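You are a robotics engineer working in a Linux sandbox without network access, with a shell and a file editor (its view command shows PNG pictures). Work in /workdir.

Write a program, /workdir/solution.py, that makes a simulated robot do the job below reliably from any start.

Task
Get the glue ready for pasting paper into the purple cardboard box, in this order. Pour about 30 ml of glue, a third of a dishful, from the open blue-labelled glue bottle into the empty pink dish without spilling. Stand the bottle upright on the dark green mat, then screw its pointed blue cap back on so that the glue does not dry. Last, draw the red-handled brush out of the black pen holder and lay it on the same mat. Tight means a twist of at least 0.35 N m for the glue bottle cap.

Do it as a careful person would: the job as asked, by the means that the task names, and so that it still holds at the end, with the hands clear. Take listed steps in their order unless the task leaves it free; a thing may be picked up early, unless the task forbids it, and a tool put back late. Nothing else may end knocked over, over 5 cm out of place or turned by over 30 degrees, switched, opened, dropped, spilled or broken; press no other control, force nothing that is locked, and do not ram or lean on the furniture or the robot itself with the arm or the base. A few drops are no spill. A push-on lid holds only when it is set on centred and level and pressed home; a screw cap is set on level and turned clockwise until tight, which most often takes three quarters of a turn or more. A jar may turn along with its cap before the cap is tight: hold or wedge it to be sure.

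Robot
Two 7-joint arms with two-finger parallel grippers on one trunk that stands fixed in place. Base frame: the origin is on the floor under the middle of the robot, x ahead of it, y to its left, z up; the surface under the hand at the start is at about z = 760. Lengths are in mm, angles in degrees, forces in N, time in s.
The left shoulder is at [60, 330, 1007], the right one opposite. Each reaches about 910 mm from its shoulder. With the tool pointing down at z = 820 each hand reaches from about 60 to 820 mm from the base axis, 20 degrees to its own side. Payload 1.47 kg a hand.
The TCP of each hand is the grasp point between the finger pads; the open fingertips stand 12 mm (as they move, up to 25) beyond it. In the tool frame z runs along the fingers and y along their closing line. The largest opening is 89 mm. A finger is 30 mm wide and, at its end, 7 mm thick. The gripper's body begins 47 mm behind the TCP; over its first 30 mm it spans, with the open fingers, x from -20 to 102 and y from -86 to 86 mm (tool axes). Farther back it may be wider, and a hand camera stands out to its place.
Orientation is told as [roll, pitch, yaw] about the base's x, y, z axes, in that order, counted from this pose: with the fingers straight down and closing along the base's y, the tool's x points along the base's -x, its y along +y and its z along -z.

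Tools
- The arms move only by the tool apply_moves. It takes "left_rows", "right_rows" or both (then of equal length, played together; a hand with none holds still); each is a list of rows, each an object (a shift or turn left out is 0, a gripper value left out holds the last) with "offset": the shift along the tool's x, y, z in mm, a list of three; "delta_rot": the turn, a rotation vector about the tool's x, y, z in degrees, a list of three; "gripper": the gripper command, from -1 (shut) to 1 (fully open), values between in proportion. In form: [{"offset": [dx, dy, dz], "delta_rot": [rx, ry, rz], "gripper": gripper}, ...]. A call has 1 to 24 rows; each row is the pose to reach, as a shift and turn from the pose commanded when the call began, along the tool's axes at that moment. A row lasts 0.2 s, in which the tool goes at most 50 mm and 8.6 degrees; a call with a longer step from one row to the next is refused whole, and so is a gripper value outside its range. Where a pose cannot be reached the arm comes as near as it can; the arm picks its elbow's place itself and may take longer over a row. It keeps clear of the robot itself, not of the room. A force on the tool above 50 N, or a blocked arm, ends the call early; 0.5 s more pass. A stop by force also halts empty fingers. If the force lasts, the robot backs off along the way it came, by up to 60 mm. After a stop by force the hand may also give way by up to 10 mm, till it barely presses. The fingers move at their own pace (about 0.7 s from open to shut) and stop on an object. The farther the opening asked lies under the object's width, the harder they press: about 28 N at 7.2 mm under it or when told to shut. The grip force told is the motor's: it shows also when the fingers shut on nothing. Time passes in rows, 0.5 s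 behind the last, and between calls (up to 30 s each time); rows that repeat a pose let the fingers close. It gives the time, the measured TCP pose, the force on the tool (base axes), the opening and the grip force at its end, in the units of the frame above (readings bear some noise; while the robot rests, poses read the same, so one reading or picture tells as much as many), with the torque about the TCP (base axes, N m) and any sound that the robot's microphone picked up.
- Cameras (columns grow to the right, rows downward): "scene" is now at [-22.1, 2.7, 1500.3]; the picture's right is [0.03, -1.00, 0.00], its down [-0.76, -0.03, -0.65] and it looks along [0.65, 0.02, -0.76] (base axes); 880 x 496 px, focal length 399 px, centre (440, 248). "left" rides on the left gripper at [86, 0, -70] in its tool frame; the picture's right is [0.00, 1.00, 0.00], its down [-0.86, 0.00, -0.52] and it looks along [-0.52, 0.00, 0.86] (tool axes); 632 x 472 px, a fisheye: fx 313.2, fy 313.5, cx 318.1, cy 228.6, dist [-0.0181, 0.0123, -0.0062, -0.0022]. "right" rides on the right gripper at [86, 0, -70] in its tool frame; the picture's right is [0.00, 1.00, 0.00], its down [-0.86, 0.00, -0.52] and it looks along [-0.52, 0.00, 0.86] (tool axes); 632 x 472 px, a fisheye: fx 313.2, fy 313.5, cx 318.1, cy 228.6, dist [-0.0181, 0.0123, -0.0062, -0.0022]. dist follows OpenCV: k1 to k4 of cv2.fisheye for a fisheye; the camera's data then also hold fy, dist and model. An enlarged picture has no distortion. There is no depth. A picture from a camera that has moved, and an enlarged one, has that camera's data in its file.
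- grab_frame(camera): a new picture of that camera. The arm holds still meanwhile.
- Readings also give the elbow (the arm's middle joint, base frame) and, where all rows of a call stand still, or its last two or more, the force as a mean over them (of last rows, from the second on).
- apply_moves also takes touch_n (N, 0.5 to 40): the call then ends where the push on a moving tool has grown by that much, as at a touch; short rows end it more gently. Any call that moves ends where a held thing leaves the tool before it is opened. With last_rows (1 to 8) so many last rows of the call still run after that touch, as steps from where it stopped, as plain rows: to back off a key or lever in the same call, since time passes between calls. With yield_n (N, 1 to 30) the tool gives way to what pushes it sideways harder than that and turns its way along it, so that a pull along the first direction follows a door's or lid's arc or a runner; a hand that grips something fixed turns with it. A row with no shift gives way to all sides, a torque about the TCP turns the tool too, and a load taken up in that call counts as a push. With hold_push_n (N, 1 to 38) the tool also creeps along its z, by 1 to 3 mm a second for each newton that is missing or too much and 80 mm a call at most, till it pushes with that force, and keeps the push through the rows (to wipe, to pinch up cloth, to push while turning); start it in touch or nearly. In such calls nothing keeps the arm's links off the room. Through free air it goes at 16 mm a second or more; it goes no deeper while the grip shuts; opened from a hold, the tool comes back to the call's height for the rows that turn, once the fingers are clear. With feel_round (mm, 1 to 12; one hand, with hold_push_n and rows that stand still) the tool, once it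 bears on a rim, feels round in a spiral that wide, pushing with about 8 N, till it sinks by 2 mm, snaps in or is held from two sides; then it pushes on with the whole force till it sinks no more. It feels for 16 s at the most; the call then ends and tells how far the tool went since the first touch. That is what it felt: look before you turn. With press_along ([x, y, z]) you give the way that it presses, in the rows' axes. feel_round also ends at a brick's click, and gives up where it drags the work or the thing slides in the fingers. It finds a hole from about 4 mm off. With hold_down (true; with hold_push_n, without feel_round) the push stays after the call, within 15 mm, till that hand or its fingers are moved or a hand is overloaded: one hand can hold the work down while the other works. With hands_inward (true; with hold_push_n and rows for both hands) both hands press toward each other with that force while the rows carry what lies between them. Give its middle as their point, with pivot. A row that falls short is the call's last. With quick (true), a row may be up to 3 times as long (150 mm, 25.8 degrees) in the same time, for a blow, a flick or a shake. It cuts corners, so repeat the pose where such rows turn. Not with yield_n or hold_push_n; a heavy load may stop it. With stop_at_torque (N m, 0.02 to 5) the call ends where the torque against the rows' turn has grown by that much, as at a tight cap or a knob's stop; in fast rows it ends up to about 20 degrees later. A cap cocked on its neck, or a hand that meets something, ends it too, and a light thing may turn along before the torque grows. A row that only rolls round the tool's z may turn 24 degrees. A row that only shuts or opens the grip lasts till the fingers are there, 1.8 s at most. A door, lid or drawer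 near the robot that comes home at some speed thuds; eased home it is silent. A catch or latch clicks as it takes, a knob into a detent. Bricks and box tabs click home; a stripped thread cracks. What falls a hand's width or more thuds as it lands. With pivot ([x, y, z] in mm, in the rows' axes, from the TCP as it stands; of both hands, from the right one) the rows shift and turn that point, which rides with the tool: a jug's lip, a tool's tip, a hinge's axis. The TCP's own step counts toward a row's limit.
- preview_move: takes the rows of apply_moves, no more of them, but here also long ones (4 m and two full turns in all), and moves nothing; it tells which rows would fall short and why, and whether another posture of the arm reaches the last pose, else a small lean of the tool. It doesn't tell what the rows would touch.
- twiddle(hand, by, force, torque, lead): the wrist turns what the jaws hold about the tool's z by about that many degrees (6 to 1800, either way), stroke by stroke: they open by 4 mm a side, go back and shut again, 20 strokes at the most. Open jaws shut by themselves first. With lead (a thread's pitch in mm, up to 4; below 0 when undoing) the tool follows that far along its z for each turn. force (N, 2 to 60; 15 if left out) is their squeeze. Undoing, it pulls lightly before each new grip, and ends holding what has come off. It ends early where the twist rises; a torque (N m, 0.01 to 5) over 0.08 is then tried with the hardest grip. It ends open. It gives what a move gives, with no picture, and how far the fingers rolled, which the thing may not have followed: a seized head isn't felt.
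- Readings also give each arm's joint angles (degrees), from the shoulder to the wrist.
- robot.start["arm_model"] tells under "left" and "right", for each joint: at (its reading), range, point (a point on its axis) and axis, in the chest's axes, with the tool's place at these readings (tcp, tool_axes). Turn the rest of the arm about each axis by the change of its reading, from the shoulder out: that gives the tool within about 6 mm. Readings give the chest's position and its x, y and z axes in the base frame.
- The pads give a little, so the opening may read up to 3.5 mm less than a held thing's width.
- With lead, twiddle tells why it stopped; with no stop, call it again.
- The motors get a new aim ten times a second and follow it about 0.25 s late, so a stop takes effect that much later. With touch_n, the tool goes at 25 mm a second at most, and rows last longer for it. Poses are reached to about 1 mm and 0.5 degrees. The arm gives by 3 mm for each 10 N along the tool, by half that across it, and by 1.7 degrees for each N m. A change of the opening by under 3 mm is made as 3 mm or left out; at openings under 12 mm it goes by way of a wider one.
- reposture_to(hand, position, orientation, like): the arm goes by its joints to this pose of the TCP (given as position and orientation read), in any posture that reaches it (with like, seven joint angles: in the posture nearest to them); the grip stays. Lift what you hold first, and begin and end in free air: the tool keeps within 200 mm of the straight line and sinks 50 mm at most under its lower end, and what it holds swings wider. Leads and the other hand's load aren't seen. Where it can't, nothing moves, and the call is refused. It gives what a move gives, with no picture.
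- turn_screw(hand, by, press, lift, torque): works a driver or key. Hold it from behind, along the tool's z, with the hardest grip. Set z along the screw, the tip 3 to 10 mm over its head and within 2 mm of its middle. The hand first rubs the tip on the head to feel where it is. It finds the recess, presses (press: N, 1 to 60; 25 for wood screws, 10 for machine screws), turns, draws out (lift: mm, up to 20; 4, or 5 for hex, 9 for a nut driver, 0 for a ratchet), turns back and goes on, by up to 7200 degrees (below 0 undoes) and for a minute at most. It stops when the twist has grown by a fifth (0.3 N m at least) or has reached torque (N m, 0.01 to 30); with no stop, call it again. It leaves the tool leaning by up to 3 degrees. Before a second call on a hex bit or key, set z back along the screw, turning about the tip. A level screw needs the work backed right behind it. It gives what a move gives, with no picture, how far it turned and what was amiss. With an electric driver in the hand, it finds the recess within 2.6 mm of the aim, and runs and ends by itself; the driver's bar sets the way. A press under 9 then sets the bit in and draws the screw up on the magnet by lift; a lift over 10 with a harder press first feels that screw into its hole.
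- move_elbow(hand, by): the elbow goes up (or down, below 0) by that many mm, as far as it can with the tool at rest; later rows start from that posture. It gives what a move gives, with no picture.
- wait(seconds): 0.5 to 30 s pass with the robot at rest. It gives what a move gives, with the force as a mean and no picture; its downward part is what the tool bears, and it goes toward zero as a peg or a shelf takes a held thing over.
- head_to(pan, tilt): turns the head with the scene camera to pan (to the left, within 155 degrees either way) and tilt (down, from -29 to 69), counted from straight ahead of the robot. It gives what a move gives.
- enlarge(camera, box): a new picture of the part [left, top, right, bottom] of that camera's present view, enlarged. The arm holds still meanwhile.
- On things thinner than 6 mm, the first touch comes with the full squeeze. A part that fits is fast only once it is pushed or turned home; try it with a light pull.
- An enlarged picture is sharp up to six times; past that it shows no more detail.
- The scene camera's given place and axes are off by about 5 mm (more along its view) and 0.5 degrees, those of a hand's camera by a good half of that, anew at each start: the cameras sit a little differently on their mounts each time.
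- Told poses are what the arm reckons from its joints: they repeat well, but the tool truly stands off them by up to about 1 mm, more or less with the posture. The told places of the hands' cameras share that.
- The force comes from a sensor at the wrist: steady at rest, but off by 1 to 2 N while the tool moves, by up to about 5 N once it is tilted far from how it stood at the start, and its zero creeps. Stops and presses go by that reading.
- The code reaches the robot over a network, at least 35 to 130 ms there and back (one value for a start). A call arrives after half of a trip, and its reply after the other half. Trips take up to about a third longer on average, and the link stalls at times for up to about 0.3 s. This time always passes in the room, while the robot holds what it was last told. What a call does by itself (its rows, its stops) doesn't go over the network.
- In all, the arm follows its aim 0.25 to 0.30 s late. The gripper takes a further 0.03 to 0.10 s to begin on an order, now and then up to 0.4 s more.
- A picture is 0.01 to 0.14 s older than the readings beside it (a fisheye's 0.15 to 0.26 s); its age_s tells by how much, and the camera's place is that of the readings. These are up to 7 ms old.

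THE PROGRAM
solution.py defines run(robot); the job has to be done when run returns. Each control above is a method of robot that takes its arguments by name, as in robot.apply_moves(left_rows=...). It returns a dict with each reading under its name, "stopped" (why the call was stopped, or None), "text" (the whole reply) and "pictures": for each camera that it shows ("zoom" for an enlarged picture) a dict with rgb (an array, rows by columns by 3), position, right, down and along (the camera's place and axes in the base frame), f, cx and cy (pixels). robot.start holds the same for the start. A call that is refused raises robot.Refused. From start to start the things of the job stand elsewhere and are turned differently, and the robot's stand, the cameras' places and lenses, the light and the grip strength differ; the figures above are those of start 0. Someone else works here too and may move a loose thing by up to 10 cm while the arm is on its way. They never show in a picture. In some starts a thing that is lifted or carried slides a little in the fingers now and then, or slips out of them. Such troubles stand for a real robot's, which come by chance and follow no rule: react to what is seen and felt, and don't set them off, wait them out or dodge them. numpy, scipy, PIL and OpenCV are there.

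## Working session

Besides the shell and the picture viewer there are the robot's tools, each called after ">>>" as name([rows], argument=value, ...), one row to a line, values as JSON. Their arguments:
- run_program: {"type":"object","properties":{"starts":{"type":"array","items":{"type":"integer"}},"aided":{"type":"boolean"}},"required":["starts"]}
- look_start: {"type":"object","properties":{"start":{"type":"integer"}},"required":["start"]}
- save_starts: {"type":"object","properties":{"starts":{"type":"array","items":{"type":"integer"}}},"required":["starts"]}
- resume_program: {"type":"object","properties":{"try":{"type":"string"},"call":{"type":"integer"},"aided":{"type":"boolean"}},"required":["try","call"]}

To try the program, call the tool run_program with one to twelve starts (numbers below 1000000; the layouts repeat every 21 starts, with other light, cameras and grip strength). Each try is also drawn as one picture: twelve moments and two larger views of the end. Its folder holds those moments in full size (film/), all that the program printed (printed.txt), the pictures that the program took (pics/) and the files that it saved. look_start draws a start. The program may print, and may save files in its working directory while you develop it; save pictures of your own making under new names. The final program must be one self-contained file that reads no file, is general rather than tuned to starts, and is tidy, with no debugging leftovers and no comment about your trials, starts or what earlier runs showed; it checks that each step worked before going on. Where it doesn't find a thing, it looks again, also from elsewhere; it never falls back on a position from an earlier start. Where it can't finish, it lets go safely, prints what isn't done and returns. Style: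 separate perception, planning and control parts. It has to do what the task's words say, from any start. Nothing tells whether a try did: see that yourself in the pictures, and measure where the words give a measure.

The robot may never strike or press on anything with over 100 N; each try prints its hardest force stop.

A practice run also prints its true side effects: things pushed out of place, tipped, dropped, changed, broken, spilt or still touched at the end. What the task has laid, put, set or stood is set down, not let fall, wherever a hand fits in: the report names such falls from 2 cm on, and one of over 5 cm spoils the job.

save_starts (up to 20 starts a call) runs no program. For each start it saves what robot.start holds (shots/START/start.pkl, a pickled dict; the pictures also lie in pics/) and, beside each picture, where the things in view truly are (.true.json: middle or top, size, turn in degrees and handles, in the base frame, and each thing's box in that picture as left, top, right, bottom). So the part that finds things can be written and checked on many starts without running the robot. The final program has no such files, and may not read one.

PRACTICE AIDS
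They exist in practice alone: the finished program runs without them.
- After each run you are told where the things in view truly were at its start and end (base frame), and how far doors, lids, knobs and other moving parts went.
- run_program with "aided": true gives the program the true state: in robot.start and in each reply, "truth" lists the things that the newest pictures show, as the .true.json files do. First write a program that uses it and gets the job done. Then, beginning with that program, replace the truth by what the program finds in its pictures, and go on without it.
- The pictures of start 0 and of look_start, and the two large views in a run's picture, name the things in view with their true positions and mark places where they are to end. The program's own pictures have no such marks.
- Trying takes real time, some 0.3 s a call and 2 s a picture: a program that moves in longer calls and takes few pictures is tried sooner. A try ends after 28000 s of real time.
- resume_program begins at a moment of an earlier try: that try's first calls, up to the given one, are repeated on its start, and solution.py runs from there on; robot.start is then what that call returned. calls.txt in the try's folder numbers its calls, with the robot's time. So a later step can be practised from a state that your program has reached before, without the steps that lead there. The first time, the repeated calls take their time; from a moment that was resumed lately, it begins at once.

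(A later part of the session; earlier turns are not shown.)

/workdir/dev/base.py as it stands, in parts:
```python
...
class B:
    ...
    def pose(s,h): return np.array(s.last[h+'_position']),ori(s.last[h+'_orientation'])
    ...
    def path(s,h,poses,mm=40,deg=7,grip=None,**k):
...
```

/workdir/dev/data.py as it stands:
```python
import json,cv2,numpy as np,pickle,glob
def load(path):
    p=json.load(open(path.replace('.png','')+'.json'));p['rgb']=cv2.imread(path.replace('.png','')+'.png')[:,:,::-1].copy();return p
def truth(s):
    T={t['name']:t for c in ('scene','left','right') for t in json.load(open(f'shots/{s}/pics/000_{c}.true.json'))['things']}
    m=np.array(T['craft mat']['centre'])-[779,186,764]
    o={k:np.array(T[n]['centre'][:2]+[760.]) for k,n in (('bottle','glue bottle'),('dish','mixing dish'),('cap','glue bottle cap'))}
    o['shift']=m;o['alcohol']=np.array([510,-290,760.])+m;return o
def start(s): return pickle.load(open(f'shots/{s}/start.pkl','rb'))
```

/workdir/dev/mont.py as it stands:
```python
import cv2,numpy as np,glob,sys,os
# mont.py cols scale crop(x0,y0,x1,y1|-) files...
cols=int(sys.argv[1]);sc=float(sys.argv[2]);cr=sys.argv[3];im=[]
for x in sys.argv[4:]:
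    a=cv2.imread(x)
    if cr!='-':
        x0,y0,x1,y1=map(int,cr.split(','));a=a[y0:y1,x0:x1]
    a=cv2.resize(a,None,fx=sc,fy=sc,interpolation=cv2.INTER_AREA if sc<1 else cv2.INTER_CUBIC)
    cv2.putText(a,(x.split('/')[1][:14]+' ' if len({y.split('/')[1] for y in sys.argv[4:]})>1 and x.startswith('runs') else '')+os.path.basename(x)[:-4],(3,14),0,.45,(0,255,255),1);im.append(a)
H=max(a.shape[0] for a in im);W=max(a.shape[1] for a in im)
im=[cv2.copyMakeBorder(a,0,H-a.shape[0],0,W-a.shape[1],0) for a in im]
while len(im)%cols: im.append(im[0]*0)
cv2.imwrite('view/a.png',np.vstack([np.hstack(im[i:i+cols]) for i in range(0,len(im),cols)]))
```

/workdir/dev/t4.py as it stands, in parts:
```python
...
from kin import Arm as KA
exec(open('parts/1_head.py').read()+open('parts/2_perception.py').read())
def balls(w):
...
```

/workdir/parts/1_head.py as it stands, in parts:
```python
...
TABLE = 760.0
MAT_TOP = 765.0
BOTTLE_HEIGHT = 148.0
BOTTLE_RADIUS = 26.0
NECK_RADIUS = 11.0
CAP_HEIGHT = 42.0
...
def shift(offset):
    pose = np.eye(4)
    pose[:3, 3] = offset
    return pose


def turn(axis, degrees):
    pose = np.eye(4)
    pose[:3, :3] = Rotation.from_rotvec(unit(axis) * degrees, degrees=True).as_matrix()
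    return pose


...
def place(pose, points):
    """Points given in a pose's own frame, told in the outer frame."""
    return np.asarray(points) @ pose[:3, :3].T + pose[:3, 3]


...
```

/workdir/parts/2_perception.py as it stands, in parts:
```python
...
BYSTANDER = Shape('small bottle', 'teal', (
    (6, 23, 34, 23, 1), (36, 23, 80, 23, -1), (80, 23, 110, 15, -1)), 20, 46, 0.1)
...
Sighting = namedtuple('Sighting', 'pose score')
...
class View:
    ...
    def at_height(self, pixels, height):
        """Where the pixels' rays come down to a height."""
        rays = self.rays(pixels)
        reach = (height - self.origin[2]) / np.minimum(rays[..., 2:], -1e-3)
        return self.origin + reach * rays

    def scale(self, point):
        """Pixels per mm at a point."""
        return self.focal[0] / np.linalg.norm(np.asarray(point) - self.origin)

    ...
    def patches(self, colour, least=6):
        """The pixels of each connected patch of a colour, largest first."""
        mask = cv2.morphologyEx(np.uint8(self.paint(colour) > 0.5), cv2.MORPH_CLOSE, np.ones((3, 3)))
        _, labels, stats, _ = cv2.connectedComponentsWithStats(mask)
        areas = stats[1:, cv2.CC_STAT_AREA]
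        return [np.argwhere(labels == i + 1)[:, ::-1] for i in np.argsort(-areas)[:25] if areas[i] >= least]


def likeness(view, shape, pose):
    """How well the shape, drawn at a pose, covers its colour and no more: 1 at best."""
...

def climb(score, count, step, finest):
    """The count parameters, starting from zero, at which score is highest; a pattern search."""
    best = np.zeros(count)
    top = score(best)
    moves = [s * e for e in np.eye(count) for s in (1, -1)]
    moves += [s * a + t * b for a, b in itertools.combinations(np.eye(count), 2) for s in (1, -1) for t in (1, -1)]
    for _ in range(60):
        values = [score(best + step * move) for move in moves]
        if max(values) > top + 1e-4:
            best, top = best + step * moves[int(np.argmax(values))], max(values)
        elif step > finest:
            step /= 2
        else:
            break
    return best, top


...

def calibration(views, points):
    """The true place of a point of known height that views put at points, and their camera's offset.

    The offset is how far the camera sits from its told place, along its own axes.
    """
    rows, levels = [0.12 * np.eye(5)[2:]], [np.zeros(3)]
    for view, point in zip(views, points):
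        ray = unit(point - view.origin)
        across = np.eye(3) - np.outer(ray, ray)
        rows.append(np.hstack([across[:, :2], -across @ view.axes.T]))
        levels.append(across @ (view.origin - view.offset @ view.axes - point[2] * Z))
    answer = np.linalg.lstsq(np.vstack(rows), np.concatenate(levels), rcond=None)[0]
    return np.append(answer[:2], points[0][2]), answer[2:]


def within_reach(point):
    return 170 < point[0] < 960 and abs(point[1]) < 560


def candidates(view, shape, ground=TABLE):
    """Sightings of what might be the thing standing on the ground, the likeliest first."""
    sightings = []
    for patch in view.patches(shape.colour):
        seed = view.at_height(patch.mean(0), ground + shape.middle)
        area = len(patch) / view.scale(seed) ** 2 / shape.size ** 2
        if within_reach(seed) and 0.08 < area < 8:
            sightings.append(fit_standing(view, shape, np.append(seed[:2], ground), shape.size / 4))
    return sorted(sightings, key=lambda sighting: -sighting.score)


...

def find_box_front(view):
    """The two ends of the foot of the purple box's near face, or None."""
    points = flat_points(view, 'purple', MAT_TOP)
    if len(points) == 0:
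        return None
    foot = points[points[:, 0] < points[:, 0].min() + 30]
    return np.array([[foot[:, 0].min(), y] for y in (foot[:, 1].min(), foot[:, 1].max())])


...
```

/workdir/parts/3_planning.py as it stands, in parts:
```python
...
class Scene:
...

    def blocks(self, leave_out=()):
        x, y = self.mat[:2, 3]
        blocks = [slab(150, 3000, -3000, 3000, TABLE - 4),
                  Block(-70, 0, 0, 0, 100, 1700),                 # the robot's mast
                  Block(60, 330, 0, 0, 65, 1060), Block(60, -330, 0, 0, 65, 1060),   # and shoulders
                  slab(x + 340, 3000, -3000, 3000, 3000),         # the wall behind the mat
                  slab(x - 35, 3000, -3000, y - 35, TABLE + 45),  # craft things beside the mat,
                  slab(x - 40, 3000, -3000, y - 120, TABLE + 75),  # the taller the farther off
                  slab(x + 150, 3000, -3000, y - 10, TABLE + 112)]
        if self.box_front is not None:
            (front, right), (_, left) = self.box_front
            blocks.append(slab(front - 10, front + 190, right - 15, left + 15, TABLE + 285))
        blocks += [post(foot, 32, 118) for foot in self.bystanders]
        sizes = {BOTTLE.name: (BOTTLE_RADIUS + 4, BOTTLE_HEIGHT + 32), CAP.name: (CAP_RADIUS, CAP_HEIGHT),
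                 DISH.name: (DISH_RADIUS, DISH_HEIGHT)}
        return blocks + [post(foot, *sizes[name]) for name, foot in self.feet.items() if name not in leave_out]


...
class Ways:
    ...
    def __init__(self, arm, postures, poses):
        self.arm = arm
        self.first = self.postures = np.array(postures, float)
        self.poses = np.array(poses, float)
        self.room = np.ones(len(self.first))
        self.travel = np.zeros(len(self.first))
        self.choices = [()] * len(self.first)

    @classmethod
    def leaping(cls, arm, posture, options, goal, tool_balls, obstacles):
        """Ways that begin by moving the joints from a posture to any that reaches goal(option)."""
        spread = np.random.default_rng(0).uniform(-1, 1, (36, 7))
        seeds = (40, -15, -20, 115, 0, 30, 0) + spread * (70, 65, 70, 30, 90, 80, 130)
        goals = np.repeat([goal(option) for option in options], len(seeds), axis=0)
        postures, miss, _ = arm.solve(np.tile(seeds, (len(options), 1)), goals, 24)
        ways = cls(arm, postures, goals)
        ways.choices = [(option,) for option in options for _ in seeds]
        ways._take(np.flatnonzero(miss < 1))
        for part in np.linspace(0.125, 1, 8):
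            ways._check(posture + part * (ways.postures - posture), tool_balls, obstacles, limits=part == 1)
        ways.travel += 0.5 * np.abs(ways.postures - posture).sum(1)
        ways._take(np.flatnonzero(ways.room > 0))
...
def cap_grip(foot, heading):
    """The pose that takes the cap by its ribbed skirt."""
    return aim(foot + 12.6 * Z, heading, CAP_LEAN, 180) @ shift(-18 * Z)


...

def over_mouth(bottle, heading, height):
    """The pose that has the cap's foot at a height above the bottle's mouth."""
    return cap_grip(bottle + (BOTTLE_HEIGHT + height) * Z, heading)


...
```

View /workdir/view/a.png

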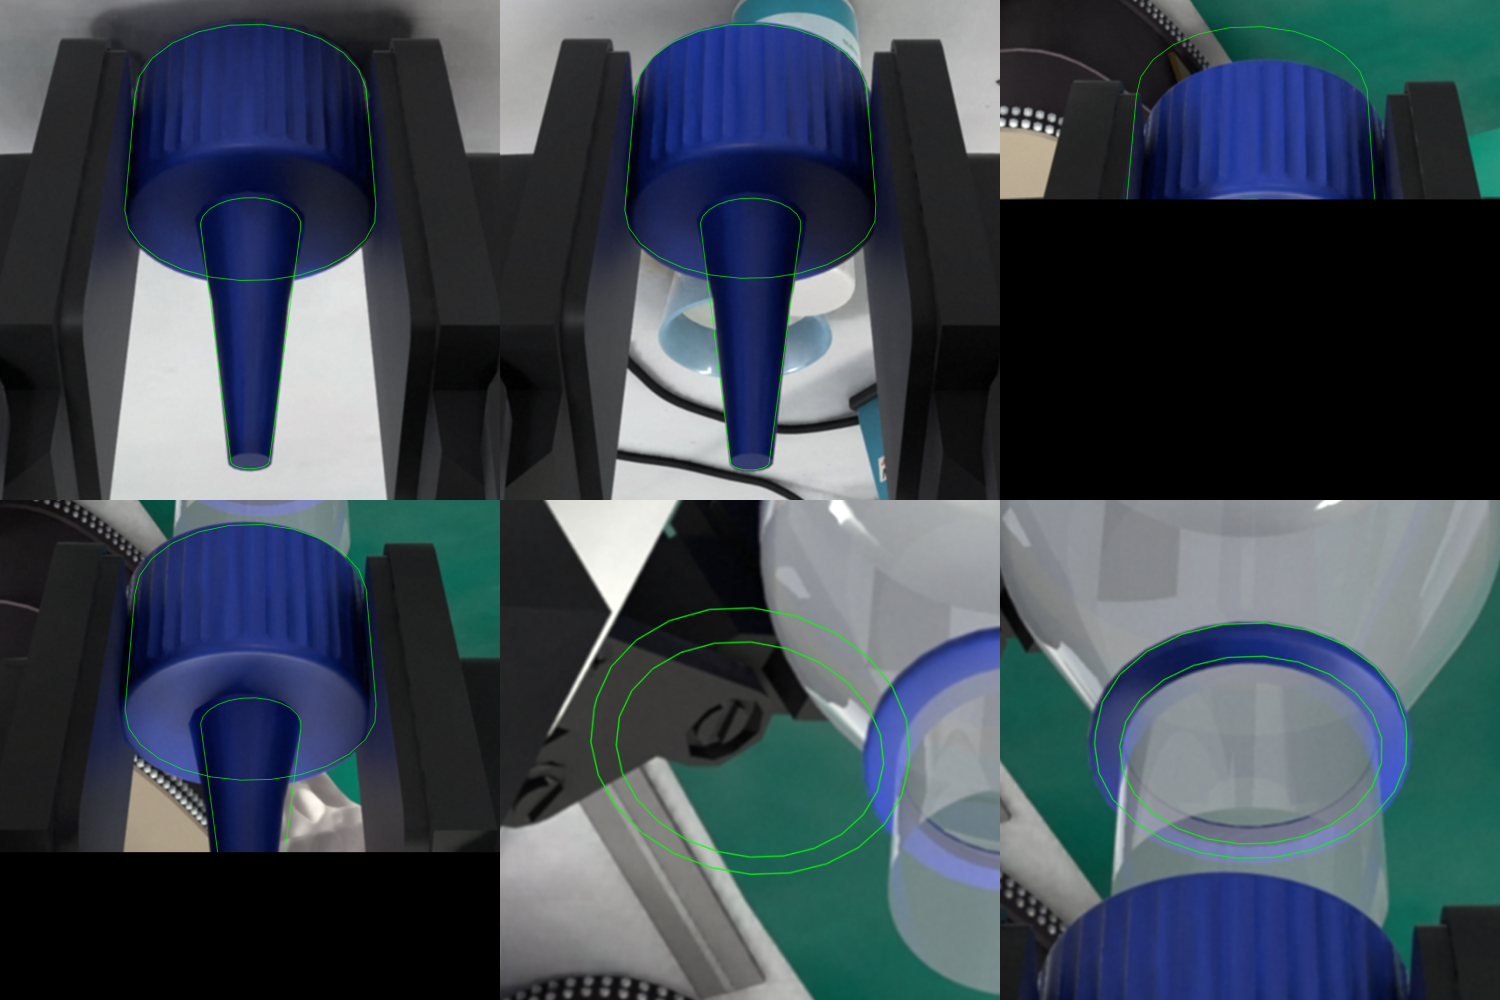

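```bash
cd /workdir; python3 - <<'E'
p='parts/2_perception.py';s=open(p).read()
a=s.index('def climb(');b=s.index('def calibration(')
s=s[:a]+'''def climb(score, count, step, finest, span):
    """The count parameters at which score is highest: a grid round zero, then a pattern search."""
    best = step * np.array(max(itertools.product(range(-span, span + 1), repeat=count),
                               key=lambda node: score(step * np.array(node)) - 1e-3 * np.abs(node).sum()))
    top = score(best)
    moves = [s * e for e in np.eye(count) for s in (1, -1)]
    moves += [s * a + t * b for a, b in itertools.combinations(np.eye(count), 2) for s in (1, -1) for t in (1, -1)]
    for _ in range(60):
        values = [score(best + step * move) for move in moves]
        if max(values) > top + 1e-4:
            best, top = best + step * moves[int(np.argmax(values))], max(values)
        elif step > finest:
            step /= 2
        else:
            break
    return best, top


def fit_standing(view, shape, foot, step=4.0, span=0):
    """The best fit of an upright thing near foot, at foot's height."""
    def posed(offset):
        return shift(foot + np.append(offset, 0))

    offset, score = climb(lambda offset: likeness(view, shape, posed(offset)), 2, step,
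                          max(0.15, 0.3 / view.scale(foot)), span)
    return Sighting(posed(offset), score)


def fit_held(view, shape, tool, hold):
    """The best fit, in the tool's frame, of a thing that may have slid or swung between the pads."""
    def moved(change):
        return shift(0.4 * change[0] * Y) @ turn(Y, change[1]) @ hold @ shift(change[2] * Z)

    change, score = climb(lambda change: likeness(view, shape, tool @ moved(change)), 3, 4.0, 0.3, 3)
    return Sighting(moved(change), score)


'''+s[b:]
s=s.replace("[0.12 * np.eye(5)[2:]]","[0.25 * np.eye(5)[2:]]")
s=s.replace('''def find_box_front(view):''','''def find_bystanders(view, mat):
    """The feet of small bottles that stand before or beside the mat."""
    feet = [pose[:3, 3] for pose, score in candidates(view, BYSTANDER) if score > BYSTANDER.least_score]
    return [foot for foot in feet if foot[0] < mat[0, 3] - 25 or foot[1] < mat[1, 3]]


def find_box_front(view):''')
s=s.replace('''def candidates(view, shape, ground=TABLE):
    """Sightings of what might be the thing standing on the ground, the likeliest first."""
    sightings = []
    for patch in view.patches(shape.colour):
        seed = view.at_height(patch.mean(0), ground + shape.middle)
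        area = len(patch) / view.scale(seed) ** 2 / shape.size ** 2
        if within_reach(seed) and 0.08 < area < 8:
            sightings.append(fit_standing(view, shape, np.append(seed[:2], ground), shape.size / 4))
''','''def candidates(view, shape):
    """Sightings of what might be the thing standing on the table, the likeliest first."""
    sightings = []
    for patch in view.patches(shape.colour):
        seed = view.at_height(patch.mean(0), TABLE + shape.middle)
        area = len(patch) / view.scale(seed) ** 2 / shape.size ** 2
        if within_reach(seed) and 0.08 < area < 8:
            sightings.append(fit_standing(view, shape, np.append(seed[:2], TABLE), shape.size / 4))
''')
open(p,'w').write(s)

p='parts/3_planning.py';s=open(p).read()
s=s.replace('''    def blocks(self, leave_out=()):''','''    def on_mat(self, point, margin=0):
        x, y, _ = place(np.linalg.inv(self.mat), point)
        return margin < x < MAT_DEPTH - margin and margin < y < MAT_WIDTH - margin

    def grounded(self, point):
        """The point brought to the height of what lies under it."""
        return np.append(point[:2], MAT_TOP if self.on_mat(point) else TABLE)

    def blocks(self, leave_out=()):''')
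s=s.replace('''def over_mouth(bottle, heading, height):
    """The pose that has the cap's foot at a height above the bottle's mouth."""
    return cap_grip(bottle + (BOTTLE_HEIGHT + height) * Z, heading)
''','''NOMINAL_CAP_HOLD = np.linalg.inv(cap_grip(np.zeros(3), 0))


def over_mouth(bottle, heading, height, hold=NOMINAL_CAP_HOLD):
    """The pose that has the cap's foot at a height above the bottle's mouth."""
    return shift(bottle + (BOTTLE_HEIGHT + height) * Z) @ turn(Z, heading) @ np.linalg.inv(hold)
''')
s=s.replace('''    @classmethod
    def leaping(''','''    @classmethod
    def starting(cls, arm, posture, pose):
        return cls(arm, [posture], [pose])

    @classmethod
    def leaping(''')
open(p,'w').write(s)
p='parts/1_head.py';s=open(p).read()
s=s.replace("MAT_TOP = 765.0\n","MAT_TOP = 765.0\nMAT_DEPTH = 300.0\nMAT_WIDTH = 440.0\n")
open(p,'w').write(s)
E
python3 - <<'E'
import json,sys
sys.path.insert(0,'/workdir/dev')
import os;os.chdir('/workdir')
from data import *
for s in range(21):
    T=truth(s);print(s,T['shift'][:2],T['bottle'][:2]-T['shift'][:2],T['dish'][:2]-T['shift'][:2],T['cap'][:2]-T['shift'][:2],[ (t['centre']-T['shift']).tolist()+[t['yaw'],t['tilt']] for t in json.load(open(f'shots/{s}/pics/000_scene.true.json'))['things'] if t['name']=='glue brush'])
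print([t['name'] for t in json.load(open(f'shots/0/pics/000_scene.true.json'))['things']])
E
python3 dev/mont.py 4 0.42 - ov/{0,3,7,9,13,15,18,20}/brush.png
```

```text
0 [0. 0.] [530.  39.] [304. 167.] [ 380. -130.] [[816.0, -207.0, 851.0, 0.0, 30]]
1 [0. 0.] [421. 162.] [369.   6.] [ 380. -130.] [[816.0, -207.0, 851.0, 0.0, 30]]
2 [  0. -99.] [344. -56.] [240. 209.] [ 380. -131.] [[816.0, -207.0, 851.0, 0.0, 30]]
3 [   0. -100.] [298. -24.] [338. 107.] [ 380. -130.] [[816.0, -207.0, 851.0, 0.0, 30]]
4 [0. 0.] [530.  72.] [345.  93.] [ 380. -130.] [[816.0, -207.0, 851.0, 0.0, 30]]
5 [ 50. -50.] [409. 121.] [352. 280.] [ 380. -130.] [[816.0, -207.0, 851.0, 0.0, 30]]
6 [  0. -50.] [291. -57.] [358. 131.] [ 380. -130.] [[816.0, -207.0, 851.0, 0.0, 30]]
7 [50.  0.] [510.  40.] [413. 258.] [ 380. -130.] [[816.0, -207.0, 851.0, 0.0, 30]]
8 [ 50. -49.] [ 306. -133.] [254. 238.] [ 380. -131.] [[816.0, -207.0, 851.0, 0.0, 30]]
9 [ 50. -49.] [497.  37.] [400. 242.] [ 380. -131.] [[816.0, -207.0, 851.0, 0.0, 30]]
10 [  0. -49.] [ 445. -210.] [318. 274.] [ 380. -131.] [[816.0, -207.0, 851.0, 0.0, 30]]
11 [  0. -50.] [530.  95.] [360.   3.] [ 380. -130.] [[816.0, -207.0, 851.0, 0.0, 30]]
12 [  50. -100.] [476. 116.] [319. 124.] [ 380. -130.] [[816.0, -207.0, 851.0, 0.0, 30]]
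13 [ 50. -50.] [537.  54.] [277. -66.] [ 380. -130.] [[816.0, -207.0, 851.0, 0.0, 30]]
14 [  0. -49.] [287. -34.] [321. 316.] [ 380. -131.] [[816.0, -207.0, 851.0, 0.0, 30]]
15 [  0. -50.] [398.  15.] [358. 325.] [ 380. -130.] [[816.0, -207.0, 851.0, 0.0, 30]]
16 [50.  0.] [360.   9.] [320. 146.] [ 380. -130.] [[816.0, -207.0, 851.0, 0.0, 30]]
17 [0. 0.] [311. -28.] [422. 147.] [ 380. -130.] [[816.0, -207.0, 851.0, 0.0, 30]]
18 [  0. -99.] [ 311. -105.] [411. 292.] [ 380. -131.] [[816.0, -207.0, 851.0, 0.0, 30]]
19 [  0. -50.] [411. -45.] [283. 204.] [ 380. -130.] [[816.0, -207.0, 851.0, 0.0, 30]]
20 [  0. -50.] [433. 111.] [329.  72.] [ 380. -130.] [[816.0, -207.0, 851.0, 0.0, 30]]
['glue bottle', 'mixing dish', 'craft mat', 'glue brush', 'alcohol bottle cap', 'glue bottle cap', 'bow', 'alcohol bottle', 'stirring stick', 'lime paint cap', 'white paint cap', 'pen', 'burnisher', 'paint bottle', 'paint bottle', 'foam strip']
```

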